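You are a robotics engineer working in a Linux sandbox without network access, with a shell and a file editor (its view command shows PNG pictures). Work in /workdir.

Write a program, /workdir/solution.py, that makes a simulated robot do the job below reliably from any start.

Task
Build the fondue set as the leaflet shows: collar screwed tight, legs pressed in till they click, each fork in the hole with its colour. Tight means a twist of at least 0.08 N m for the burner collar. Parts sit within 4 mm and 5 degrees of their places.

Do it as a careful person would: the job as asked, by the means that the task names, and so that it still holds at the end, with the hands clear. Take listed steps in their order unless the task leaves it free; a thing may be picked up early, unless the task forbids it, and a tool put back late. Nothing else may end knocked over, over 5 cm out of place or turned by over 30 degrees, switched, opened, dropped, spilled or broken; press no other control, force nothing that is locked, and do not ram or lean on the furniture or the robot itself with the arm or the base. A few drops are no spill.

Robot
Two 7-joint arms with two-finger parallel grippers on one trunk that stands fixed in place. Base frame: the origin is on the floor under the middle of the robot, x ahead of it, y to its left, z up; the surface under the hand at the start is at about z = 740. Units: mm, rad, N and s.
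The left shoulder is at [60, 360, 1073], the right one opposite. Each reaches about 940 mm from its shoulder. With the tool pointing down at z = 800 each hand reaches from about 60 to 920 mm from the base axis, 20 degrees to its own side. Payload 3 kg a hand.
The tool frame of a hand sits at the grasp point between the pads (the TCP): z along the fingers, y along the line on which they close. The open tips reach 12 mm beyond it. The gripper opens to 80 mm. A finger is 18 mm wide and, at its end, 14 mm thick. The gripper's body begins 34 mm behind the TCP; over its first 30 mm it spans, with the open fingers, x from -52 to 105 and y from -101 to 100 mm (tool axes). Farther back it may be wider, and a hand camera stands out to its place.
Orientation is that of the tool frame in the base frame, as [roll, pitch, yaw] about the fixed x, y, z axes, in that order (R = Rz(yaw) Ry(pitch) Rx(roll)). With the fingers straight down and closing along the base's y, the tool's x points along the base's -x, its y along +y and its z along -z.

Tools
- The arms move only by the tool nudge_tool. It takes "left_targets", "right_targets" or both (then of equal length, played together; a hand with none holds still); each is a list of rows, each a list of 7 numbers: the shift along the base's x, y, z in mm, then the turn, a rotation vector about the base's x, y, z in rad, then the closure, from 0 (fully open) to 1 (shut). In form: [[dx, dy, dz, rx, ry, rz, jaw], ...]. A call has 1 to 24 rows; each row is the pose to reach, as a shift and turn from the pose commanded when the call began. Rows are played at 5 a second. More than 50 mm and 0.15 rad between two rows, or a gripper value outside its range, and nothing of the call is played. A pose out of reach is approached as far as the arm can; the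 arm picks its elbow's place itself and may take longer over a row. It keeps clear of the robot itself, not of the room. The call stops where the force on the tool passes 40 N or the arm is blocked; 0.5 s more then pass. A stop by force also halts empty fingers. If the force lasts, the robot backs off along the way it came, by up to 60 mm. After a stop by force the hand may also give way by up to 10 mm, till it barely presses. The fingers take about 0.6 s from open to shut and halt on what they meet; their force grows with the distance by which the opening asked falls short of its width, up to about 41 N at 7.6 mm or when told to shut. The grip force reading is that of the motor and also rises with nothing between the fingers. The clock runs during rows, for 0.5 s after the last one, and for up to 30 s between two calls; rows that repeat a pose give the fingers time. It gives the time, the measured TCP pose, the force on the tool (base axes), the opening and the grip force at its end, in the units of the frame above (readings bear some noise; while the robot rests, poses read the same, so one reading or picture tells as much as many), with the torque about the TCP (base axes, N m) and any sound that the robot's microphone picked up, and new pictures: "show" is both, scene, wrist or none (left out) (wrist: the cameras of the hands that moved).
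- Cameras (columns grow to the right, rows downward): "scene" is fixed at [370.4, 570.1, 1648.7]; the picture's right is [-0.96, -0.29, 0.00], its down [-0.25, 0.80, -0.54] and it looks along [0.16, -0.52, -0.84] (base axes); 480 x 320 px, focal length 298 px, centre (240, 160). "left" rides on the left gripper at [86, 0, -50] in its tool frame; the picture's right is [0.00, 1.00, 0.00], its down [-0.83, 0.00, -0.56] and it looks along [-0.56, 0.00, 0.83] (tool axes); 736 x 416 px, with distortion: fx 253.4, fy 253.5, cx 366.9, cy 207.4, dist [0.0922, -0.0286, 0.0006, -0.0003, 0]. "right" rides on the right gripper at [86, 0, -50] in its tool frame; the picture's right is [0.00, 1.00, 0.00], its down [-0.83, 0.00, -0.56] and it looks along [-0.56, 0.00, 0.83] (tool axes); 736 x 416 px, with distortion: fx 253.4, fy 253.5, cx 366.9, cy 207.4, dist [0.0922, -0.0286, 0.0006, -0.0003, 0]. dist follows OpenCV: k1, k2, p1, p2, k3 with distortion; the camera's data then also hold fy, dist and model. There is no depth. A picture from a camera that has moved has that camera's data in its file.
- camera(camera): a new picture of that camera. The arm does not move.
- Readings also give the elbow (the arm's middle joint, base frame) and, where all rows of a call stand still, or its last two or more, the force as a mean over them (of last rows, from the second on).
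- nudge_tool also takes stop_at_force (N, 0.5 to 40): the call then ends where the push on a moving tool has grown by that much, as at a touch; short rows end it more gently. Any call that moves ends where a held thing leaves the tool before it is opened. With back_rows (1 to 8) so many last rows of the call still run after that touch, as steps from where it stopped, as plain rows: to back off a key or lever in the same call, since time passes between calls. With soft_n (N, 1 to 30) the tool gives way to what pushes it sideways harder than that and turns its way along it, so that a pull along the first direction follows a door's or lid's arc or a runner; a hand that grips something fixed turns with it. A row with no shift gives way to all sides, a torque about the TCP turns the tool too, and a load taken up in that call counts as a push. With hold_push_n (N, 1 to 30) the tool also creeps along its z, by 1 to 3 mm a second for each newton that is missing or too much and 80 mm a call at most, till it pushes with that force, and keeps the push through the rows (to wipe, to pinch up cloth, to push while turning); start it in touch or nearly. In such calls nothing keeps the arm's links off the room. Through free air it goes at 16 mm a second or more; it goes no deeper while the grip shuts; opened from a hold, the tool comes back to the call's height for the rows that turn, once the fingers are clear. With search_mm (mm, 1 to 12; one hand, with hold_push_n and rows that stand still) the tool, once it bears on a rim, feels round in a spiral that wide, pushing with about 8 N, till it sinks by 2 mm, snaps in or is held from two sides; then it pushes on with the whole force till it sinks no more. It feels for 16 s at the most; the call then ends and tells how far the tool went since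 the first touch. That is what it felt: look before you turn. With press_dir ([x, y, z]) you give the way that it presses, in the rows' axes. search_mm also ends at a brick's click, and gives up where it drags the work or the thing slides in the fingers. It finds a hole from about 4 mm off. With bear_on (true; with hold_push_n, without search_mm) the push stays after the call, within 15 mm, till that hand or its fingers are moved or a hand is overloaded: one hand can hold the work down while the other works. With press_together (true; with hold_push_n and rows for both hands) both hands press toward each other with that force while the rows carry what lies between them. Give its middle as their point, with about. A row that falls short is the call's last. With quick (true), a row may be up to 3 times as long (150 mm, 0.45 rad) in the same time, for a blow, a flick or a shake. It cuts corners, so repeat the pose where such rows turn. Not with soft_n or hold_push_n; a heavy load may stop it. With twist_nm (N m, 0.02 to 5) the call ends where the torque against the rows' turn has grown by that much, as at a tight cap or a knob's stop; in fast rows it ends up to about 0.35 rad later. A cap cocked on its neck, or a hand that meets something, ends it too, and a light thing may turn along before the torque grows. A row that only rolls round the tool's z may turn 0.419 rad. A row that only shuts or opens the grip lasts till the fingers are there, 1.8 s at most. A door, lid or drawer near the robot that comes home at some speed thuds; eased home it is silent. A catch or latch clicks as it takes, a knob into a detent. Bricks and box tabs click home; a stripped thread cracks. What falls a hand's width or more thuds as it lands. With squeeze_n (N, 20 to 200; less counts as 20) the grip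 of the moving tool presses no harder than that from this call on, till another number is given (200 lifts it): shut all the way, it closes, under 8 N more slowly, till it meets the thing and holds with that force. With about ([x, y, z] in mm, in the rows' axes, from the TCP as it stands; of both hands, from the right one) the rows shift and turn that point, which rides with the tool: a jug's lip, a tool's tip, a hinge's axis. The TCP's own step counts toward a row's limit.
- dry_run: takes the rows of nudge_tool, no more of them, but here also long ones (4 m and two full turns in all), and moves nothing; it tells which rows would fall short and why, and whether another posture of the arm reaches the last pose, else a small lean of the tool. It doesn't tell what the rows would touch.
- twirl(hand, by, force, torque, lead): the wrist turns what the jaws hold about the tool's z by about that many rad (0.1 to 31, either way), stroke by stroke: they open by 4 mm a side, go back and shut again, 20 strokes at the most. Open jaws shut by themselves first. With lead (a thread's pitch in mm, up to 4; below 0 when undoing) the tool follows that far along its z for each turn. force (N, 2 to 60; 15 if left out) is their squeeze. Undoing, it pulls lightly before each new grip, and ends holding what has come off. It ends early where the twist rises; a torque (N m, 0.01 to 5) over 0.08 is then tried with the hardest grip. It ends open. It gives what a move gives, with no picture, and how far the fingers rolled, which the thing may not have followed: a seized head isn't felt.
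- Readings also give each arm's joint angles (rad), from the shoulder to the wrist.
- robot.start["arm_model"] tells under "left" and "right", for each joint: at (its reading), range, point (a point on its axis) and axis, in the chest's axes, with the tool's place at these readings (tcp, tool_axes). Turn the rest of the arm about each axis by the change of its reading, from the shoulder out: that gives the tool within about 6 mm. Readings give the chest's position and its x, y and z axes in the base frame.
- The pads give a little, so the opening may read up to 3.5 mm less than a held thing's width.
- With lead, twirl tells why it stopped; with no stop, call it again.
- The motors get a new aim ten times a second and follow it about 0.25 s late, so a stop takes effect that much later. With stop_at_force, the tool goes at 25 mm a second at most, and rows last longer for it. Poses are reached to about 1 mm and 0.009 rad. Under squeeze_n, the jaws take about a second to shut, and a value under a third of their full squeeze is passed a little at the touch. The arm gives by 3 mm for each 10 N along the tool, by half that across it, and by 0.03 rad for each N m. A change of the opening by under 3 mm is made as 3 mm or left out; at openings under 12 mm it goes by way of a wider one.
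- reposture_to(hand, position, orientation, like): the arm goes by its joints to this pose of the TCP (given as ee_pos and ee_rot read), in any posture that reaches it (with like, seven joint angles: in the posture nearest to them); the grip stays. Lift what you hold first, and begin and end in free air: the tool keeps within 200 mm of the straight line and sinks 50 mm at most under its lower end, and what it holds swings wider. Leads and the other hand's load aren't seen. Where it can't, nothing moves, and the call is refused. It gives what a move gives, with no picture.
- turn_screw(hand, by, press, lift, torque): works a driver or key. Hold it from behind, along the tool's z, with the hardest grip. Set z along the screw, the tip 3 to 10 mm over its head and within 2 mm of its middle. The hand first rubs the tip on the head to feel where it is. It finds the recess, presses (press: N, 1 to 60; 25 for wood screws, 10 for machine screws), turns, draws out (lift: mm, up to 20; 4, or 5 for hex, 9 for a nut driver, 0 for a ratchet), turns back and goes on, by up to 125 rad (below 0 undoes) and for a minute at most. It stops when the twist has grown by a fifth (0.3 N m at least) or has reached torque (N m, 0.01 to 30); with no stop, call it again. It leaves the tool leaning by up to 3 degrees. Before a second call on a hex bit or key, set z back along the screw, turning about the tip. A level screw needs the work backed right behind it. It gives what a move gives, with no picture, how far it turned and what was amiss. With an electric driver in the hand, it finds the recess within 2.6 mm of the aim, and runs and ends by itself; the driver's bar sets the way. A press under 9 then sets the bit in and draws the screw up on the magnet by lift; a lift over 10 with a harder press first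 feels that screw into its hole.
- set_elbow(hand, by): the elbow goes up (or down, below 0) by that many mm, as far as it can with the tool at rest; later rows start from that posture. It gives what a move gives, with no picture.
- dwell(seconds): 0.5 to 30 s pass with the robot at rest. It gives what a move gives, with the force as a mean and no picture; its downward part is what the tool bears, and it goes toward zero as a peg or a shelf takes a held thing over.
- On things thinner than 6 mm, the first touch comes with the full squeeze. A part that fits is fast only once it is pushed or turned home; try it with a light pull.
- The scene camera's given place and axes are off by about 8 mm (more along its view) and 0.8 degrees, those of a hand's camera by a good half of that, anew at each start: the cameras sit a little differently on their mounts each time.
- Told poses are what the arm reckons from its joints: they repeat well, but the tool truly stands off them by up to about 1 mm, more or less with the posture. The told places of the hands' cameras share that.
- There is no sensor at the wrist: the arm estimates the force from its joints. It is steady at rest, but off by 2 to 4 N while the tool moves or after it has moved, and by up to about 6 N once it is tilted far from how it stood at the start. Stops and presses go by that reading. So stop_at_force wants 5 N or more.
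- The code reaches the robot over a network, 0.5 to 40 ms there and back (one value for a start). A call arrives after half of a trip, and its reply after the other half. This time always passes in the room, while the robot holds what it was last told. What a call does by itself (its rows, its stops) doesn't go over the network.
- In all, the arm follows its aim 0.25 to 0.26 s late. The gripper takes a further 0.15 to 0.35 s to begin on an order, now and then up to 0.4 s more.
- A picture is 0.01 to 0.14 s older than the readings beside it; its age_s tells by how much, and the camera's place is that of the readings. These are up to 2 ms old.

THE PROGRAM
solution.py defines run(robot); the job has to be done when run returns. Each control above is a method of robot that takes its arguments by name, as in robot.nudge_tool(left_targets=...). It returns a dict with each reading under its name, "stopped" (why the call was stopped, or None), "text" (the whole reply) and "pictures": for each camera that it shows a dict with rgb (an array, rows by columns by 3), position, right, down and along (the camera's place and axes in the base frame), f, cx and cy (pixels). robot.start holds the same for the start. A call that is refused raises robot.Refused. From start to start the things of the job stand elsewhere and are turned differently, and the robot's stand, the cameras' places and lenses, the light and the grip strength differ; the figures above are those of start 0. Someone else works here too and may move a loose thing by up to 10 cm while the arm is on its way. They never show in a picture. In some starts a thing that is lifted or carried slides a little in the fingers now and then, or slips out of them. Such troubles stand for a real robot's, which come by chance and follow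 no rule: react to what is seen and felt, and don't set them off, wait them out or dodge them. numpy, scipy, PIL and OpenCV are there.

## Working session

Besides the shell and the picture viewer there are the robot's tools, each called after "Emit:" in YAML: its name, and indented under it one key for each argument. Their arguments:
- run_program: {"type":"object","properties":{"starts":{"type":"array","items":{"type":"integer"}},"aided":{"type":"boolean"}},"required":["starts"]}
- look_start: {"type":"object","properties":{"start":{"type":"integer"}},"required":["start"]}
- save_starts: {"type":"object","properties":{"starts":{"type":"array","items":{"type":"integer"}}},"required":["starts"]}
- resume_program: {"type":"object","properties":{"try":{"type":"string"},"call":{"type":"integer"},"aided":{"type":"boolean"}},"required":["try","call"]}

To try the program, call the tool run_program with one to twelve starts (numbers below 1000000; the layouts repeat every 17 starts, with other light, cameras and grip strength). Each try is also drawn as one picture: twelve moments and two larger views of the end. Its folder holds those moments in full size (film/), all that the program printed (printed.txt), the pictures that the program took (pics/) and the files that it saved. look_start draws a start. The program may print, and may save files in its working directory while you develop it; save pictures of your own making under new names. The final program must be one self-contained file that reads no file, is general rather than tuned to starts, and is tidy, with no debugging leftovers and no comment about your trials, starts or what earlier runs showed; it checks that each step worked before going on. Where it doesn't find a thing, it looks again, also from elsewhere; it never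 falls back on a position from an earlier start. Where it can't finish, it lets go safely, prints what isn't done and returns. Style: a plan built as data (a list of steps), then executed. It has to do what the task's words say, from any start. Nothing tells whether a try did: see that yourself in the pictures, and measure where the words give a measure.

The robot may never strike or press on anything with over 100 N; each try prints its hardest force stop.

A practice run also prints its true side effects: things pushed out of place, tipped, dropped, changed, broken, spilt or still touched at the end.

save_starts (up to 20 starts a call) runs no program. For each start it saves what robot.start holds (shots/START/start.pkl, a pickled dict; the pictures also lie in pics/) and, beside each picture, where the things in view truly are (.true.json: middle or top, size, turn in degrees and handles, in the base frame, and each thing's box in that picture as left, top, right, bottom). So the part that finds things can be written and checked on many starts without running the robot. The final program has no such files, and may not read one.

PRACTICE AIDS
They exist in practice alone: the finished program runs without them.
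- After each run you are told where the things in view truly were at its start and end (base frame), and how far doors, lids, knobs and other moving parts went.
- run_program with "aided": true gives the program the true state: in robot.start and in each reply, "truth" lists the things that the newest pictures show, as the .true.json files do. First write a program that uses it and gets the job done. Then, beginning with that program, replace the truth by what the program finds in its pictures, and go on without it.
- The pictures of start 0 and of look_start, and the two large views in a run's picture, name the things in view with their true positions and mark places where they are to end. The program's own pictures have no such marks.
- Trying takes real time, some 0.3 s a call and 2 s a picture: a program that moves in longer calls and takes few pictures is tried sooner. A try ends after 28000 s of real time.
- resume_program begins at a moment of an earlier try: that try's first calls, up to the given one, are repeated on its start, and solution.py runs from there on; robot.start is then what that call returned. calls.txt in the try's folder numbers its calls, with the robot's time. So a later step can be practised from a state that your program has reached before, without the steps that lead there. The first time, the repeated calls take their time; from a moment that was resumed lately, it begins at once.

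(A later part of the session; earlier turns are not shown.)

```bash
cd /workdir; ls; wc -l src/*.py; cat dev/build.sh; cat src/70_job.py
```

```text
__pycache__
dev
pics
runs
shots
solution.py
src
start0
tmp
   118 src/00_head.py
   204 src/10_parts.py
   367 src/20_vision.py
   204 src/30_arm.py
   337 src/40_scene.py
   226 src/50_grips.py
   134 src/55_fallen.py
   218 src/60_skills.py
   352 src/70_job.py
  2160 total
#!/bin/bash
# usage: build.sh [extra dev files...]
cd /workdir; cat src/*.py "$@" > solution.py; python3 -m py_compile solution.py && wc -l solution.py


# ------------------------------------------------------------------------------------------ assembly

@dataclass(eq=False)
class Fitting:
    """Where a part belongs and how it gets there."""
    kind: Kind
    seat: np.ndarray                # the part's place in the board's frame
    entry: float                    # how far above that it is clear of what takes it
    base: tuple = (BOARD,)          # the parts on which it is lined up
    stops: tuple = (-4, 3)          # between which heights above its seat it comes to rest if it has gone in
    fasten: callable = None
    leans: bool = False             # its hole leaves it so much play that it does not stay upright
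    limits: tuple = (3, 0.06)       # how far it may be off, sideways and in angle

    def goal(self, scene):
        return scene.board.pose @ self.seat

    def occupant(self, scene):
        return next((thing for thing in scene.built(self.kind) if length(spot(thing.seat) - spot(self.seat)) < 1), None)

    def miss(self, scene, pose):
        """How far a pose is from the seat: sideways, in height and in angle."""
        off, folds = inverse(self.goal(scene)) @ pose, self.kind.folds
        yaw = np.angle(np.exp(1j * folds * heading(off))) / folds if folds and not self.fasten else 0
        return length(spot(off)[:2]), spot(off)[2], np.hypot(lean(off), yaw)

    def accepts(self, scene, pose):
        sideways, height, angle = self.miss(scene, pose)
        return sideways < self.limits[0] and abs(height) < 3 + 2 * self.leans and angle < self.limits[1]


def gauge_base(scene, fitting, views):
    """A guess about the board's pose, as told by the parts on which the fitting builds."""
    board, parts = scene.board, scene.built(*fitting.base)
    edges = [np.c_[apply(part.seat, part.kind.edges[:, :3]), rotate(part.seat, part.kind.edges[:, 3:6]),
                   rotate(part.seat, part.kind.edges[:, 6:9]), part.kind.edges[:, 9:]] for part in parts]
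    base = Kind("base", np.concatenate([apply(part.seat, part.kind.skin) for part in parts]), edges,
                [(colour, apply(part.seat, points)) for part in parts for colour, points in part.kind.swatches])
    track(scene, board, views[:1], 2)
    guess = scene.fit(views, Guess(base, board.pose, (1.5, 1.5, 0.7, 0.003, 0.003, 0.01)), *parts)
    if guess.refuted(LIKELY):
        guess.change[:] = 0
        if len(views) > 2 and track(scene, board, views, least=LIKELY).refuted(LIKELY - 0.1 * board.doubts):
            board.lost, board.doubts = True, board.doubts + 1
            raise Trouble("the board is not where it was")
    return guess


def line_up(scene, arm, fitting, seat, helpings):
    """Brings the held thing just over its seat by eye; returns the seat's pose.

    The other hand lends so many views, and more where the thing or its base is hard to make out.
    """
    thing, helper, goal, views = arm.held, scene.partner(arm), scene.board.pose @ seat, []
    for _ in range(5):
        views = [scene.look(arm)] + [scene.look(helper) for _ in views[1:2]]
        with suppress(Refusal):
            while len(views) <= helpings:
                views.append(look_at(scene, helper, spot(raised(goal, fitting.entry + 12)), views[-1:]))
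        for view in views[1:]:
            view.slack = 3 * view.slack
        held, base = gauge_grip(scene, arm, views), gauge_base(scene, fitting, views)
        if held.refuted(LIKELY + 0.08 * (len(views) == 2)) or base.refuted(LIKELY):
            if helpings < 2:
                helpings += 1
                continue
        elif len(views) > 1:
            adjust(views, [held, base], (1.8, 1.3, 1.0))
            arm.finds_held_at(held.best)
        goal = base.best @ seat
        off = inverse(raised(goal, fitting.entry + 7)) @ thing.pose
        if length(spot(off) * (1, 1, 0.5)) < 2.5 and lean(off) < 0.03:
            break
        arm.move(raised(goal @ arm.grip, fitting.entry + 7), 10)
    return goal


TAPS = np.r_[[np.zeros(3)], hoop(1.0, 0, 5), hoop(1.9, 0, 8)][:, :2]       # where the way in is felt for


FORK_FOOT, FORK_LEAN, PRESS, SLOW = np.array([2.2, 1.2, 0]), np.array([0.013, 0.017, 0]), [1.5], [1]


def way_down(scene, fitting, goal):
    """The poses of a thing in short steps from over its seat to under it.

    A fork cannot stay upright in its wide, square hole. It leans the least with its foot near the corner into which
    it falls, so it is led there on the way.
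    """
    if not fitting.leans:
        return raised(goal, np.arange(fitting.entry + 1.5, -13, -2.5))
    heights = np.r_[np.arange(fitting.entry + 1.5, 4, -2.5), np.arange(3, -12, -1.0)] if PRESS[0] else np.r_[spread_over(fitting.entry + 1.5, 3, 2.5), 3]
    shares = np.interp(heights, (8, 36), (1, 0))
    feet = spot(goal) + np.outer(heights, Z) + np.outer(shares, rotate(scene.board.pose, FORK_FOOT))
    return shift(*feet.T) @ turn(np.cross(Z, rotate(scene.board.pose, FORK_LEAN)), shares) @ shift(*-spot(goal)) @ goal


def insert(scene, arm, fitting):
    """Lines the held thing up over its seat and lowers it by feel; returns the seat, turned as the thing is."""
    thing, (lowest, highest) = arm.held, fitting.stops
    thing.fitters.append(arm)
    seat = inverse(scene.board.pose) @ bring_over(scene, arm, fitting.goal(scene), fitting.entry + 45)
    for attempt in range(3):
        goal = line_up(scene, arm, fitting, seat, min(thing.kind.awkward + attempt, 2))
        for x, y in TAPS if attempt else TAPS[:6]:
            arm.move(shift(x, y, fitting.entry + 4) @ goal @ arm.grip, 5)
            arm.play(way_down(scene, fitting, shift(x, y) @ goal) @ arm.grip, stop_at_force=7)
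            height = spot(thing.pose)[2] - spot(goal)[2]
            if lowest < height < highest:
                return seat
            arm.move(raised(arm.pose, max(fitting.entry + 4 - height, 4)), 8)
            if height <= lowest:
                break
    regain(scene, keep_hold=False)
    raise Trouble("it does not go in")


def screw_tight(arm):
    """Screws the collar down till the twist stops it twice running."""
    collar, arm.held, stops = arm.held, None, 0
    try:
        for _ in range(5):
            reply = arm.call("twirl", hand=arm.name, by=22, force=20, torque=0.15, lead=3)
            stops = stops + 1 if "twist at the wrist rose" in reply["text"] else 0
            if stops == 2:
                return
        raise Trouble("it does not get tight")
    finally:
        arm.held, arm.jaw = collar, 1 - arm.opening / FULL_OPENING


def press_home(arm):
    """Presses a leg down till it clicks; without a click, a light pull tells whether it is fast."""
    def clicked():
        return "snap" in arm.sounds or "click" in arm.sounds

    arm.stay(8, hold_push_n=30, press_dir=[0, 0, -1])
    if not clicked():
        arm.feel(raised(arm.pose, -26), 38, 2)
    arm.ease_off()
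    if not clicked():
        start = arm.pose
        fast = arm.feel(raised(start, 7), 6, 1)
        arm.feel(start, 6, 2)
        if not fast:
            raise Trouble("it does not click")


def stand_free(arm):
    """Opens the fingers while they press a fork lightly down, so that its foot cannot kick out."""
    arm.play(raised(arm.pose, -(PRESS[0] or 5) * np.array([0.3, 0.6, 0.8, 1, 1])))
    TRACE(arm)
    arm.held, thing = None, arm.held
    if SLOW[0]:
        closures = 1 - np.linspace(arm.opening, arm.opening + 24, 8)[1:] / FULL_OPENING
        arm.jaw = float(closures[-1])
        arm.call("nudge_tool", **{f"{arm.name}_targets": [[0, 0, 0, 0, 0, 0, closure] for closure in closures.tolist()]})
    else:
        arm.set_opening(arm.opening + 24)
    arm.held = thing


def spun_pose(scene, thing, views):
    """The thing's pose, turned about its axis to where its handle shows."""
    poses = thing.pose @ turn(Z, np.linspace(-0.6, 0.6, 61))
    scene.expose(views, thing)
    return poses[np.argmax(likeness(views, thing.kind, poses, close=True) * fairness(views, thing, poses))]


def confirm(scene, fitting, thing, views):
    """Checks by eye that a thing sits in its place; where the views leave doubt, it adds some from other sides."""
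    for extra in range(4):
        if len(views) > fitting.leans:
            track(scene, scene.board, views, 2)
            if fitting.leans:
                guess = Guess(thing.kind, thing.pose, (1, 1, 1.5, 0.06, 0.06, 0.01), frame=raised(thing.pose, fitting.entry / 2))
            else:
                pose = spun_pose(scene, thing, views) if thing.kind is POT else thing.pose
                guess = Guess(thing.kind, pose, (2, 2, 2, 0.03, 0.03, 0.16 if fitting.fasten else 0.05))
            present = (scene.fit(views, guess, thing).merit or 0) > PRESENT - 0.03 * extra
            if present and fitting.accepts(scene, guess.best):
                return scene.set_seat(thing, thing.seat @ turn(Z, guess.change[5]))
        if extra < 3:
            views = views[-2:] + [look_at(scene, nearest_arm(scene, thing.centre), thing.centre, views[-1:] * extra, (200, 260, 330))]
    scene.set_seat(thing, None)
    thing.pose, thing.lost = guess.best, not present
    raise Trouble("it does not sit right")


def fetch(scene, thing, goal):
    """Takes a thing up with a grip that suits its goal, by way of the table if need be; returns the arm."""
    for arm in scene.arms:
        if arm.held is thing:
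            return arm
    for _ in range(6):
        try:
            (hold, stop), fallen = plan_carry(scene, thing, goal), False
        except Trouble:
            (hold, stop), fallen = plan_rescue(scene, thing), True
        pick(scene, thing, hold)
        if stop is None:
            return hold.arm
        set_down(scene, hold.arm, stop)
        if fallen:
            find_again(scene, thing)
    raise Trouble("no grip suits its place")


def grip_in_place(scene, thing):
    """Grips a thing where it stands; returns the arm."""
    hold = best_of(map(cheapest, stances(scene, thing, thing.pose)))
    if not hold:
        raise Trouble("no hand can take it")
    take_hold(scene, thing, hold)
    return hold.arm


def put_in(scene, thing, fitting):
    """Builds one thing in and checks it. What stands in its place already is at most gripped anew, to be fastened."""
    sideways, height, angle = fitting.miss(scene, thing.pose)
    if thing.seat is not None or not fitting.fasten and fitting.accepts(scene, thing.pose):
        scene.set_seat(thing, fitting.seat)
        return confirm(scene, fitting, thing, [])
    if fitting.fasten and sideways < 3 and height < fitting.stops[1] and angle < 0.08:
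        arm, seat = grip_in_place(scene, thing), fitting.seat
    else:
        arm = fetch(scene, thing, fitting.goal(scene))
        seat = insert(scene, arm, fitting)
    try:
        if fitting.fasten:
            if min(length(spot(grip.pose) - spot(arm.grip)) for grip in GRIPS[thing.kind] if not grip.cost) > 8:
                raise Trouble("it needs a better grip")
            park(scene, scene.partner(arm))
            fitting.fasten(arm)
        if fitting.leans:
            stand_free(arm)
        scene.set_seat(thing, seat)
    finally:
        if arm.held:
            let_go(scene, arm)
    confirm(scene, fitting, thing, [scene.look(arm)])


def nearest(things, kind, goal):
    return min((thing for thing in things if thing.kind is kind and thing.seat is None), key=lambda thing: length(thing.centre - spot(goal)))


def build_in(scene, fittings):
    """Builds in the parts of one step; one that fails is tried again after the others."""
    for last_turn in (len(fittings) == 1, True):
        for fitting in fittings:
            if not fitting.occupant(scene):
                with suppress(*[Trouble] * (not last_turn)):
                    persist(scene, put_in, nearest(scene.things, fitting.kind, fitting.goal(scene)), fitting)


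def move_closer(scene, thing, goal, built):
    """Moves a thing to where it can still be fetched once the built things stand."""
    hold, stop = plan_carry(scene, thing, goal, built)
    if stop is not None:
        pick(scene, thing, hold)
        set_down(scene, hold.arm, stop)


def bring_near(scene, fittings):
    """Moves those parts of the coming steps to the front that the stand and the pot would bar the way to."""
    later = list(scene.things)
    for fitting in fittings:
        goal = fitting.goal(scene)
        thing = nearest(later, fitting.kind, goal)
        later.remove(thing)
        if fitting.kind in (BOWL, RAIL):
            with suppress(Trouble):
                persist(scene, move_closer, thing, goal, later, attempts=4)
        later.append(Thing(fitting.kind, goal, fitting.seat))


def look_over(sights, scene, fittings):
    """Checks once more, looking at some points over the board, parts that only lie in their places; puts right what has come out."""
    views = []
    for point in apply(scene.board.pose, sights):
        for _ in range(2):
            with suppress(Trouble):
                views.append(look_at(scene, nearest_arm(scene, point), point, views[-1:], (260, 330, 400)))
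    for fitting in fittings:
        with suppress(Trouble):
            confirm(scene, fitting, fitting.occupant(scene), views)
    build_in(scene, fittings)


# ---------------------------------------------------------------------------------------------- plan

@dataclass
class Step:
    title: str
    action: callable
    fittings: list = ()


LID = [Fitting(SNUFFER, shift(z=28.5), 7, (COLLAR,))]
LEGS = [Fitting(LEG, shift(x, y, -10), 10, stops=(-4, 5.5), fasten=press_home) for x, y in SOCKETS]
POT_RING = [Fitting(RING, shift(z=85), 12, (LEG,))]
CHEESE_POT = [Fitting(POT, shift(z=94.7) @ turn(Z, np.radians(-20)), 10, (RING,), (-9, 6))]
BOWLS = [Fitting(BOWL, shift(x, -135, -RECESS_DEPTH), 12) for x in (0, 66, -66)]
FORK_RAIL = [Fitting(RAIL, shift(y=145), 16)]
FORK_SET = [Fitting(FORKS[colour], shift(x, 145, 0), 45, (RAIL,), (-11, 30), leans=True, limits=(5, 0.15))
            for colour, x in reversed(RAIL_HOLES.items())]

PLAN = [
    Step("find the parts", lambda scene, _: survey(scene)),
    Step("set the burner bowl into the board", build_in, [Fitting(BURNER, shift(z=-RECESS_DEPTH), 12)]),
    Step("put the fuel cup into the burner bowl", build_in, [Fitting(CUP, shift(z=-8), 22, (BURNER,))]),
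    Step("screw the collar tight", build_in, [Fitting(COLLAR, shift(z=9.5), 16, (BURNER, CUP), (3, 9), screw_tight)]),
    Step("put the snuffer on", build_in, LID),
    Step("bring far parts within reach", bring_near, LEGS + POT_RING + CHEESE_POT + BOWLS + FORK_RAIL),
    Step("press the legs in", build_in, LEGS),
    Step("see that the snuffer still sits", partial(look_over, [(0, 0, 40)]), LID),
    Step("lay the ring on the legs", build_in, POT_RING),
    Step("set the pot on the middle of the ring", build_in, [replace(CHEESE_POT[0], limits=(2.5, 0.05))]),
    Step("set the pickle bowls into the board", build_in, BOWLS),
    Step("set the fork rail on its pins", build_in, FORK_RAIL),
    Step("stand each fork in the hole of its colour", build_in, FORK_SET),
    Step("look the set over", partial(look_over, [(0, 145, 90), (0, -100, 40)]), CHEESE_POT + BOWLS + FORK_RAIL + FORK_SET),
]


def withdraw(scene):
    """Leaves the hands empty and clear of the work."""
    for arm in scene.arms:
        with suppress(Trouble):
            if arm.held:
                put_aside(scene, arm)
            abandon(scene, arm)
            lift_clear(scene, arm)
    for arm in scene.arms:
        with suppress(Trouble):
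            park(scene, arm)


def run(robot):
    scene = Scene(robot)
    for index, step in enumerate(PLAN):
        try:
            step.action(scene, step.fittings)
        except Exception as trouble:        # whatever it was, the hands still have to let go and get clear
            print(f"Stopped, because {trouble}. Not done:", "; ".join(step.title for step in PLAN[index:]))
            break
    else:
        print("The fondue set is built.")
    withdraw(scene)
```

```bash
cd /workdir; cat src/60_skills.py
```

```text
# -------------------------------------------------------------------------------------------- skills

def track(scene, thing, views, mm=4.0, least=PRESENT):
    """Refits a thing near where it was, if the views bear that out; returns the guess."""
    kind = TUMBLED[thing.kind] if thing.toppled else thing.kind
    guess = scene.fit(views, Guess(kind, thing.pose, (mm, mm, 0.7, 0.005, 0.005, mm / kind.radius)), thing)
    if not guess.refuted(least):
        thing.pose = guess.best
        scene.place_board(scene.board.pose)
    return guess


def refresh(scene, view, *known):
    """Refits the loose things near the camera, which may have been nudged."""
    for thing in scene.others(*known):
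        if thing.seat is None and thing.kind.outlines and length(thing.centre - spot(view.camera)) < 260:
            track(scene, thing, [view], 1.5, SURE)


def slid_pose(arm, views, widest):
    """The likeliest pose of the held thing if it has slid down in the fingers, or swung by up to the widest angle."""
    drop, swing = (grid.ravel() for grid in np.meshgrid(np.arange(-6, 36, 1.5), np.arange(-widest, widest, 0.02)))
    poses = arm.pose @ shift(*np.outer(unit(-arm.pose[2, :3] * (1, 0, 1)), drop)) @ turn(Y, swing) @ inverse(arm.grip)
    return poses[np.argmax(likeness(views, arm.held.kind, poses, close=True) * fairness(views, arm.held, poses))]


def fairness(views, thing, poses):
    """Makes poses count for less where less of the thing would show than where it is thought to be."""
    shown, usual = (sum(view.edge_support(thing.kind.edges, each)[1] for view in views) for each in (poses, thing.pose))
    return np.minimum(1, shown / (usual + 1e-6))


def gauge_grip(scene, arm, views):
    """Measures how the held thing lies in the fingers; returns the guess that fits. The first view is the hand's own."""
    thing, tool, alone, is_fork = arm.held, arm.pose, len(views) == 1, arm.held.kind in FORKS.values()
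    if is_fork:
        views = views[1:]       # its own hand's camera sees it end on
        slack = (1.5, 0.7, 1.5, 0.03, 0.025, 0.03) if len(views) > 1 else (1.5, 0.4, 1.5, 0.004, 0.025, 0.004)
    else:
        slack = (2, 0.7, 2, 0.05, 0.04, 0.07) if arm.opening < 8 else (1.5, 0.5, 1.5, 0.012, 0.025, 0.012)
    kept = Guess(thing.kind, thing.pose, np.multiply(slack, (0.3, 1, 0.3, 0.7, 0.3, 0.7) if alone and arm.opening > 8 else 1), frame=tool)
    if alone and thing.kind.awkward:
        return kept
    guess, merit = kept, (scene.fit(views, kept, thing).merit or 0) * fairness(views, thing, kept.best)
    if len(views) > is_fork:
        looser = slack if is_fork else (*slack[:5], 0.07)
        moved = scene.fit(views, Guess(thing.kind, slid_pose(arm, views, 0.4 if alone else 1.2), looser, frame=tool), thing)
        if (moved.merit or 0) * fairness(views, thing, moved.best) > max(merit + 0.1, PRESENT + 0.05):
            guess, merit = moved, moved.merit
    if merit > LIKELY:
        arm.finds_held_at(guess.best)
    else:
        kept.change[:] = 0
    return guess


def widest_opening(scene, thing, hold):
    """The opening of the fingers for the way down to a thing, as wide as its neighbours allow."""
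    room, openings = Room(scene, hold.arm, scene.others(thing), False), np.linspace(hold.grip.opening, hold.grip.width + LEAST_SPARE, 5)
    tools = raised(hold.pose @ hold.grip.pose, np.array([3, 12, 35]))
    gaps = np.array([room.distances(apply(tools, hand_skin(opening)), 3.5).min() for opening in openings])
    return openings[np.argmax(gaps > gaps[-1] - 0.1)]


def check_ends(view, leg):
    """Makes sure that a lying leg has its foot where it is thought to be: the peg there is the thicker one."""
    near, far = sorted((leg.pose, leg.pose @ shift(z=105) @ turn(X, np.pi)), key=lambda pose: length(spot(pose) - spot(view.camera)))
    _, pixels, normals, seen = view.trace(post(3.35, 2, 8, gap=0.7), near)
    excess = np.median(view.find_edges(pixels, 1.4 * normals, np.zeros(len(pixels)), 2.5)[0].reshape(2, -1), 1).mean()
    if seen.all() and leg.pose is not (near if excess > 0 else far):
        leg.pose = near if excess > 0 else far
        raise Trouble("it lies the other way round")


def take_hold(scene, thing, hold):
    """Comes down on a thing, looking at it all the way, and grips it."""
    arm, grip, opening = hold.arm, hold.grip, widest_opening(scene, thing, hold)
    if any(each.held for each in scene.arms):
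        raise Trouble("a hand is not free")
    park(scene, scene.partner(arm))
    thing.pose = planned = hold.pose
    thing.tried.append((arm, grip))
    thing.places.append(planned)
    arm.set_opening(opening)
    travel(scene, arm, raised(planned @ grip.pose, STANDOFF), hold.posture)
    above, least, views = thing.cloud[:, 2].max() - spot(planned @ grip.pose)[2] + 24, PRESENT - 0.07 * thing.doubts, []
    for height in (above, 0, 0):
        views = views[-1:] + [scene.look(arm)]
        seen = track(scene, thing, views[-1:], least=least)
        gone = (seen.merit or 0) < least if height else seen.refuted(min(least, ABSENT))
        if gone or length(thing.centre - apply(planned, [thing.kind.middle])[0]) > 10:
            thing.lost, thing.doubts = True, thing.doubts + 1
            raise Trouble("it is not where it was")
        track(scene, thing, views, 1.5)
        goal = raised(thing.pose @ grip.pose, height)
        if height:
            refresh(scene, views[-1], thing)
            arm.move(goal)
        elif length(spot(goal) - spot(arm.pose)) > 1.5:
            over = raised(goal, spot(arm.pose)[2] - spot(goal)[2])
            if length(spot(over) - spot(arm.pose)) > 1.5:
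                arm.move(over, 5)
            if arm.feel(goal):
                thing.lost = True
                raise Trouble("the fingers met something")
    if thing.kind is LEG and lean(thing.pose) > 0.6:
        check_ends(views[-1], thing)
    arm.set_opening(0, squeeze_n=20 if thing.kind is CUP else 200)
    if not max(grip.width - 5, 1.5) < arm.opening < grip.width + 4:
        arm.set_opening(opening)
        thing.lost = True
        raise Trouble("the fingers missed it")
    taken = inverse(thing.pose) @ arm.pose
    taken = taken @ shift(y=spot(inverse(taken) @ grip.pose)[1])
    arm.grip = swung(taken, np.cross(taken[:3, 1], unit(grip.pose[:3, 1] * (1, 1, 0))), spot(taken))
    arm.held, arm.span, arm.sounds = thing, arm.opening, ""


def pick(scene, thing, hold):
    take_hold(scene, thing, hold)
    hold.arm.move(raised(hold.arm.pose, 35), 12)
    view = scene.look(hold.arm)
    gauge_grip(scene, hold.arm, [view])
    refresh(scene, view, thing)


def hold_at(scene, arm, goal):
    """How the arm can put the held thing at a goal as it lies in the fingers, or None."""
    room = Room(scene, arm, scene.others(arm.held), mind_partner=False)
    return cheapest(Stance(room, arm.held.kind, goal, [Grip(arm.grip, arm.opening - 2, arm.opening, 0)]))


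def bring_over(scene, arm, goal, height):
    """Carries the held thing to a height above its goal; returns the goal, turned as suits the arm."""
    hold = hold_at(scene, arm, goal)
    if not hold:
        raise Trouble("it cannot be put there as it lies in the fingers")
    arm.held.places.append(hold.pose)
    travel(scene, arm, raised(hold.pose @ arm.grip, height), hold.posture)
    return hold.pose


def let_go(scene, arm):
    """Opens the fingers a little and, with the other hand out of the way, lifts them clear."""
    thing, arm.held = arm.held, None
    if arm.jaw == 1:
        arm.set_opening(arm.opening + 12)
    park(scene, scene.partner(arm))
    arm.move(raised(arm.pose, thing.cloud[:, 2].max() - spot(arm.pose)[2] + 60), 15)


def set_down(scene, arm, goal):
    """Puts the held thing on the table."""
    goal = bring_over(scene, arm, goal, 25)
    gauge_grip(scene, arm, [scene.look(arm)])
    arm.move(raised(goal @ arm.grip, 8))
    arm.feel(raised(goal @ arm.grip, -4), 6, 2)
    arm.held.pose, arm.held.tried = goal, []
    let_go(scene, arm)


def put_aside(scene, arm):
    """Frees the hand: puts what it holds on the nearest clear part of the table that it can reach."""
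    thing = arm.held
    goals = (goal for pitch in (None, np.pi / 2)[:1 + (thing.kind in TUMBLED)]
             for goal in some_of(free_spots(scene, thing, thing.centre, pitch), 100) if hold_at(scene, arm, goal))
    for _, goal in zip(range(3), goals):
        with suppress(Trouble):
            set_down(scene, arm, goal)
        if not arm.held:
            return


def abandon(scene, arm):
    """If the fingers pinch something, lowers it till it bears on what is under it, and opens them."""
    if arm.jaw == 1 and arm.opening > SHUT:
        arm.feel(raised(arm.pose, scene.level + 15 - spot(arm.pose)[2]), 6)
        arm.held = None
        arm.set_opening(arm.opening + 12)


def lift_clear(scene, arm):
    """Raises a hand that is near something; by feel, if no way up is sure to be free."""
    if Room(scene, arm, scene.others(arm.held)).gaps(arm.pose[None], arm.joints[None], moving_skin(arm), 20)[0] < 20:
        for goal in raised(arm.pose, np.array([100, 60, 30])):
            with suppress(Trouble):
                return travel(scene, arm, goal, arm.track(goal[None], arm.joints[None])[0][0])
        arm.feel(raised(arm.pose, 60))


def regain(scene, keep_hold):
    """After a mishap: lifts the hands, frees them unless they are to keep hold, and finds what has been lost."""
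    for thing in scene.lost():
        let_sink(scene, thing)
    for arm in scene.arms:
        if not arm.held:
            abandon(scene, arm)         # the fingers may have caught the end of what slipped
        lift_clear(scene, arm)
    for arm in scene.arms:
        if arm.held and not keep_hold:
            put_aside(scene, arm)
    for thing in scene.lost():
        find_again(scene, thing)


def persist(scene, action, thing, *arguments, attempts=10):
    """Does something to a thing, with fresh attempts after mishaps."""
    for attempt in range(attempts):
        try:
            if attempt or scene.lost() or any(arm.held for arm in scene.arms):
                regain(scene, keep_hold=attempt % 2 == 1)
            return action(scene, thing, *arguments)
        except Trouble as trouble:
            print(f"Mishap with the {thing.kind.name}: {trouble}.")
            if attempt == attempts - 1 or isinstance(trouble, Missing):
                raise
```

```bash
cd /workdir; cat src/00_head.py src/30_arm.py
```

```text
"""Builds the fondue set in the order of its leaflet.

The hand cameras are calibrated on the board, every part is found by matching a model of its edges
and colours, and PLAN (at the end of the file) is then worked off step by step.
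Lengths are in mm, angles in rad, forces in N. A pose is a 4 x 4 matrix.
"""
from contextlib import contextmanager, suppress
from dataclasses import dataclass, field, replace
from functools import cached_property, partial
from itertools import product

import cv2
import numpy as np
from scipy.spatial import cKDTree
from scipy.spatial.transform import Rotation

X, Y, Z = np.eye(3)


class Trouble(Exception):
    """An action did not come out as it should."""


class Missing(Trouble):
    """A part is nowhere to be seen; trying again is of no use."""


class Refusal(Trouble):
    """Something could not be done, but nothing has come to harm."""


# ------------------------------------------------------------------------------------------ geometry

def shift(x=0.0, y=0.0, z=0.0):
    """Translation; the arguments may be arrays, which gives a stack of poses."""
    offset = np.stack(np.broadcast_arrays(x, y, z), -1)
    pose = np.tile(np.eye(4), offset.shape[:-1] + (1, 1))
    pose[..., :3, 3] = offset
    return pose


def turn(axis, angle=1.0):
    """Rotation by the vector axis * angle; an array of angles gives a stack of poses."""
    vector = np.asarray(angle, float)[..., None] * np.asarray(axis, float)
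    pose = np.tile(np.eye(4), vector.shape[:-1] + (1, 1))
    pose[..., :3, :3] = Rotation.from_rotvec(vector.reshape(-1, 3)).as_matrix().reshape(vector.shape + (3,))
    return pose


def inverse(pose):
    return np.linalg.inv(pose)


def apply(pose, points):
    return rotate(pose, points) + pose[..., None, :3, 3]


def rotate(pose, vectors):
    return np.asarray(vectors) @ np.swapaxes(pose[..., :3, :3], -1, -2)


def spot(pose):
    return pose[..., :3, 3]


def length(vectors):
    return np.linalg.norm(vectors, axis=-1)


def unit(vectors):
    return vectors / np.maximum(length(vectors), 1e-9)[..., None]


def turn_between(start, end):
    """Rotation vector, in base axes, that takes one orientation to the other."""
    return Rotation.from_matrix(end[..., :3, :3] @ np.swapaxes(start[..., :3, :3], -1, -2)).as_rotvec()


def heading(pose):
    """The turn about the vertical that is left of a pose once its lean is taken out."""
    return np.arctan2(pose[..., 1, 0] - pose[..., 0, 1], pose[..., 0, 0] + pose[..., 1, 1])


def lean(pose):
    return np.arccos(np.clip(pose[..., 2, 2], -1, 1))


def raised(pose, height):
    return shift(z=height) @ pose


def swung(pose, rotation, pivot):
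    """The pose turned about a point by a rotation vector in base axes."""
    return shift(*pivot) @ turn(rotation) @ shift(*-pivot) @ pose


def spread_over(start, end, gap):
    return np.linspace(start, end, max(2, int(np.ceil(np.max(length(np.atleast_1d(np.subtract(end, start)))) / gap)) + 1))


def box_skin(low, high, gap=5.0):
    """Points on the surface of a box."""
    grid = np.stack(np.meshgrid(*(spread_over(a, b, gap) for a, b in zip(low, high))), -1).reshape(-1, 3)
    return grid[(np.isclose(grid, low) | np.isclose(grid, high)).any(1)]


def hoop(radius, z, count, x=0.0, y=0.0, first=0.0):
    angle = first + np.arange(count) * 2 * np.pi / count
    return np.c_[x + radius * np.cos(angle), y + radius * np.sin(angle), np.full(count, float(z))]


def lathe_skin(*profile, gap=5.0):
    """Points on the surface that a profile of (radius, z) corners sweeps about the z axis."""
    outline = np.concatenate([spread_over(a, b, gap) for a, b in zip(profile, profile[1:])])
    return np.concatenate([hoop(r, z, int(2 * np.pi * r / gap) + 1) for r, z in outline])


DOWN = turn(Y, np.pi)


# ---------------------------------------------------------------------------------------------- arms

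FULL_OPENING, SHUT = 80.0, 1.2
TRUNK_FRONT = 200.0
GIVE = 0.5          # of the arm under a push, in mm for each N
FINGER = np.concatenate([box_skin((-9, 0, -6), (9, 14, 12), 3.6), box_skin((-10, 2, -34), (10, 14, -10), 5)])
FINGER[:, 1] *= 1 + (12 - FINGER[:, 2]) / 58
PALM = np.concatenate([
    box_skin((-21, -101, -107), (21, 101, -34), 7), box_skin((-22, -95, -140), (22, 95, -107), 12),
    box_skin((-52, -16, -80), (-21, 16, -36), 6), box_skin((73, -15, -78), (107, 15, -48), 6),
    np.concatenate([box_skin((x, -5, -112 + x / 2), (x + 10, 5, -96 + x / 2)) for x in range(21, 72, 10)])])
# Balls that stand for the arm: a joint, how far back from it along the link, how far aside along its axis, the radius.
LINK_BALLS = np.array([
    (6, 50, 0, 47), (6, 100, 0, 48), (6, 145, 0, 48),
    (5, 0, 0, 56), (5, 0, 45, 56), (5, 0, 82, 53), (5, 60, 70, 52), (5, 120, 60, 52), (5, 180, 35, 58), (5, 240, 5, 60), (5, 300, 0, 60),
    (3, 0, -55, 60), (3, 0, 0, 60), (3, 0, 55, 60), (2, 20, 0, 62), (2, 110, 0, 62), (2, 200, 0, 62)])
LINK_RADII = LINK_BALLS[:, 3].astype(float)
BALL = unit(box_skin((-1, -1, -1), (1, 1, 1), 0.25))


def hand_skin(opening):
    finger = FINGER + (0, opening / 2, 0)
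    return np.r_[finger, finger * (1, -1, 1), PALM]


class Arm:
    """One arm: its readings, its kinematics and the calls that move it."""

    def __init__(self, robot, name, readings):
        self.robot, self.name, self.readings = robot, name, readings
        model = robot.start["arm_model"][name]
        chest = shift(*robot.start["chest position"])
        chest[:3, :3] = np.transpose(robot.start["chest axes"])
        self.points, self.axes = apply(chest, model["point"]), unit(rotate(chest, model["axis"]))
        self.zero, (self.low, self.high) = np.array(model["at"], float), np.transpose(model["range"])
        self.tool_at_zero = chest @ shift(*model["tcp"])
        self.tool_at_zero[:3, :3] = Rotation.from_matrix(chest[:3, :3] @ np.transpose(model["tool_axes"])).as_matrix()
        self.outward = np.sign(self.axes[6] @ self.tool_at_zero[:3, 2])      # the way in which the roll axes point
        self.shoulder = self.points[0]
        self.side = np.sign(self.shoulder[1])
        picture = robot.start["pictures"][name]
        camera = shift(*picture["position"])
        camera[:3, :3] = Rotation.from_matrix(np.transpose([picture[key] for key in ("right", "down", "along")])).as_matrix()
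        self.mount = inverse(self.pose) @ camera
        self.jaw = 0.0
        self.held = self.grip = None        # the thing in the hand, and the tool's pose in that thing's frame
        self.span, self.sounds = 0.0, ""    # the opening with which it was gripped, and what has been heard since

    def reading(self, key):
        return np.array(self.readings[f"{self.name}_{key}"], float)

    @property
    def pose(self):
        pose = shift(*self.reading("ee_pos"))
        pose[:3, :3] = Rotation.from_euler("xyz", self.reading("ee_rot")).as_matrix()
        return pose

    @property
    def joints(self):
        return self.reading("joint angles")

    @property
    def opening(self):
        return float(self.reading("opening"))

    def chain(self, joints):
        """For a stack of postures: a point on each joint's axis, the axes, and the tool's pose."""
        motion, points, axes = np.eye(4), [], []
        for point, axis, angles in zip(self.points, self.axes, (joints - self.zero).T):
            motion = motion @ shift(*point) @ turn(axis, angles) @ shift(*-point)
            points.append(apply(motion, [point])[:, 0])
            axes.append(rotate(motion, [axis])[:, 0])
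        return np.stack(points, 1), np.stack(axes, 1), motion @ self.tool_at_zero

    def links(self, joints):
        """Centres of the balls (LINK_RADII) that stand for the arm behind the gripper."""
        points, axes, _ = self.chain(joints)
        joint, back, aside, _ = LINK_BALLS.T
        return points[:, joint] - self.outward * back[:, None] * axes[:, joint - joint % 2] + aside[:, None] * axes[:, joint]

    def skin(self):
        balls = self.links(self.joints[None])[0, :, None] + LINK_RADII[:, None, None] * BALL
        return np.r_[apply(self.pose, hand_skin(self.opening)), balls.reshape(-1, 3)]

    def track(self, poses, joints, rounds=10):
        """Postures near the given ones for a stack of tool poses, and their leeway to the joints' limits (< 0: out of reach)."""
        low, high = np.maximum(self.low, [-9, -9, -9, 0.5, -9, -9, -9]), self.high
        for k in range(rounds):
            points, axes, tool = self.chain(joints)
            miss = np.c_[(spot(poses) - spot(tool)) / 300, turn_between(tool, poses)][..., None]
            jacobian = np.concatenate([np.cross(axes, spot(tool)[:, None] - points) / 300, axes], -1).swapaxes(1, 2)
            ease = 0.5 * (np.exp((low - joints) / 0.3) - np.exp((joints - high) / 0.3)) - joints * (0, 0, 0.25, 0, 0.02, 0, 0)
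            ease = (np.clip(ease, -0.3, 0.3) * (k < rounds - 4))[..., None]
            gram = jacobian @ jacobian.swapaxes(1, 2) + 1e-3 * np.eye(6)
            step = (ease + jacobian.swapaxes(1, 2) @ np.linalg.solve(gram, miss - jacobian @ ease))[..., 0]
            joints = np.clip(joints + step / np.maximum(1, length(step) / 0.6)[:, None], low - 0.3, high + 0.3)
        return joints, np.where(length(miss[..., 0]) < 0.01, np.minimum(joints - low, high - joints).min(1), -1)

    def solve(self, poses):
        """The easiest posture for each of a stack of tool poses, and its leeway."""
        away = spot(poses) - 150 * poses[:, :3, 2] - self.shoulder
        best, leeway = np.zeros((len(poses), 7)), np.full(len(poses), -2.0)
        for roll in (0.0, 1.5, -1.5):
            todo = np.flatnonzero((leeway < 0.3) & (length(away) < 825) & ((roll == 0) | (poses[:, 2, 2] > -0.9)))
            if not len(todo):
                continue
            joints = np.tile([0.0, 0.2, 0.0, 1.9, roll, 0.9, (self.low[6] + self.high[6]) / 2], (len(todo), 1))
            joints[:, 0] = np.arctan2(away[todo, 1], away[todo, 0]) * self.outward
            joints[:, 6] += heading(inverse(self.chain(joints)[2]) @ poses[todo]) * self.outward
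            joints, found = self.track(poses[todo], joints, 20)
            better = found > leeway[todo] + 0.1
            best[todo[better]], leeway[todo[better]] = joints[better], found[better]
        return best, leeway

    def finds_held_at(self, pose):
        self.held.pose, self.grip = pose, inverse(pose) @ self.pose

    def rows(self, poses, jaw=None):
        start = self.pose
        closure = np.full(len(poses), self.jaw if jaw is None else jaw)
        return np.c_[spot(poses) - spot(start), turn_between(start, poses), closure].tolist()

    def call(self, control, **arguments):
        try:
            reply = getattr(self.robot, control)(**arguments)
        except self.robot.Refused as refusal:
            raise Refusal(f"the {self.name} arm declined: {refusal}") from refusal
        self.readings.update(reply)
        self.sounds += str(reply.get("heard", ""))
        if self.held:
            self.held.pose = self.pose @ inverse(self.grip)
            if "left the tool" in reply["text"]:
                self.stay(5)        # the fingers may catch it again
            if self.jaw == 1 and self.opening < max(self.span - 4, SHUT):
                self.held.lost, self.held = True, None
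                raise Trouble("it slipped out of the fingers")
        if "leant on" in reply["text"]:
            raise Trouble(f"the {self.name} arm touched something")
        return reply

    def play(self, poses, **options):
        """Moves through the poses, one row each unless that is too long; returns the reply of the last call made."""
        poses = np.concatenate([glide(start, end, 46, eased=False) for start, end in zip([self.pose, *poses], poses)])
        for some in np.array_split(poses, -(-len(poses) // 21)):
            reply = self.call("nudge_tool", **{f"{self.name}_targets": self.rows(some)}, **options)
            if reply["stopped"] or length(spot(self.pose) - spot(some[-1])) > 15:
                break
        return reply

    def is_at(self, pose, mm, rad):
        return length(spot(self.pose) - spot(pose)) < mm and length(turn_between(self.pose, pose)) < rad

    def reaches(self, poses, mm, rad):
        """Moves through free air; tells whether the hand has come that close to the last pose."""
        stopped = self.play(poses)["stopped"]
        if stopped:
            raise Trouble(f"the {self.name} arm was stopped: {stopped}")
        return self.is_at(poses[-1], mm, rad)

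    def move(self, goal, pace=25.0):
        """Moves along a straight line and makes sure that the hand has arrived."""
        if not any(self.reaches(np.r_[glide(self.pose, goal, pace), [goal]], mm, rad) for mm, rad in ((2.5, 0.025), (6, 0.05))):
            raise Trouble(f"the {self.name} arm fell short")

    def feel(self, goal, force=8.0, pace=4.0):
        """Moves slowly toward the goal; tells whether something was met."""
        return bool(self.play(glide(self.pose, goal, pace, eased=False), stop_at_force=force)["stopped"])

    def stay(self, rows, **options):
        return self.call("nudge_tool", **{f"{self.name}_targets": [[0, 0, 0, 0, 0, 0, self.jaw]] * rows}, **options)

    def ease_off(self):
        """Takes back a downward push."""
        for _ in range(3):
            push = self.reading("ft_force")[2]
            if push > 4:
                self.play(raised(self.pose, GIVE * push * np.array([0.5, 1, 1])))

    def set_opening(self, opening, **options):
        self.jaw = float(np.clip(1 - opening / FULL_OPENING, 0, 1))
        return self.stay(3, **options)

    def take_posture(self, joints):
        """Moves the elbow while the tool stays about where it is; the arm may decline."""
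        with suppress(Refusal):
            self.call("reposture_to", hand=self.name, position=self.reading("ee_pos").tolist(),
                      orientation=self.reading("ee_rot").tolist(), like=joints.tolist())


def paced(distance, angle, pace, eased=True):
    """Shares of a way, one for each row, such that no row is longer than pace."""
    count = int(np.ceil(max(distance / pace, angle / (0.003 * max(pace, 20)), 1e-3))) + 2 * eased
    middles = np.arange(count) + 0.5
    steps = np.minimum(1, np.minimum(middles, count - middles) / 2) if eased else np.ones(count)
    return np.cumsum(steps) / steps.sum()


def glide(start, goal, pace, eased=True):
    """Rows along the straight line between two poses."""
    offset, rotation = spot(goal) - spot(start), turn_between(start, goal)
    shares = paced(length(offset), length(rotation), pace, eased)
    return shift(*(spot(start) + shares[:, None] * offset).T) @ turn(rotation, shares) @ shift(*-spot(start)) @ start
```

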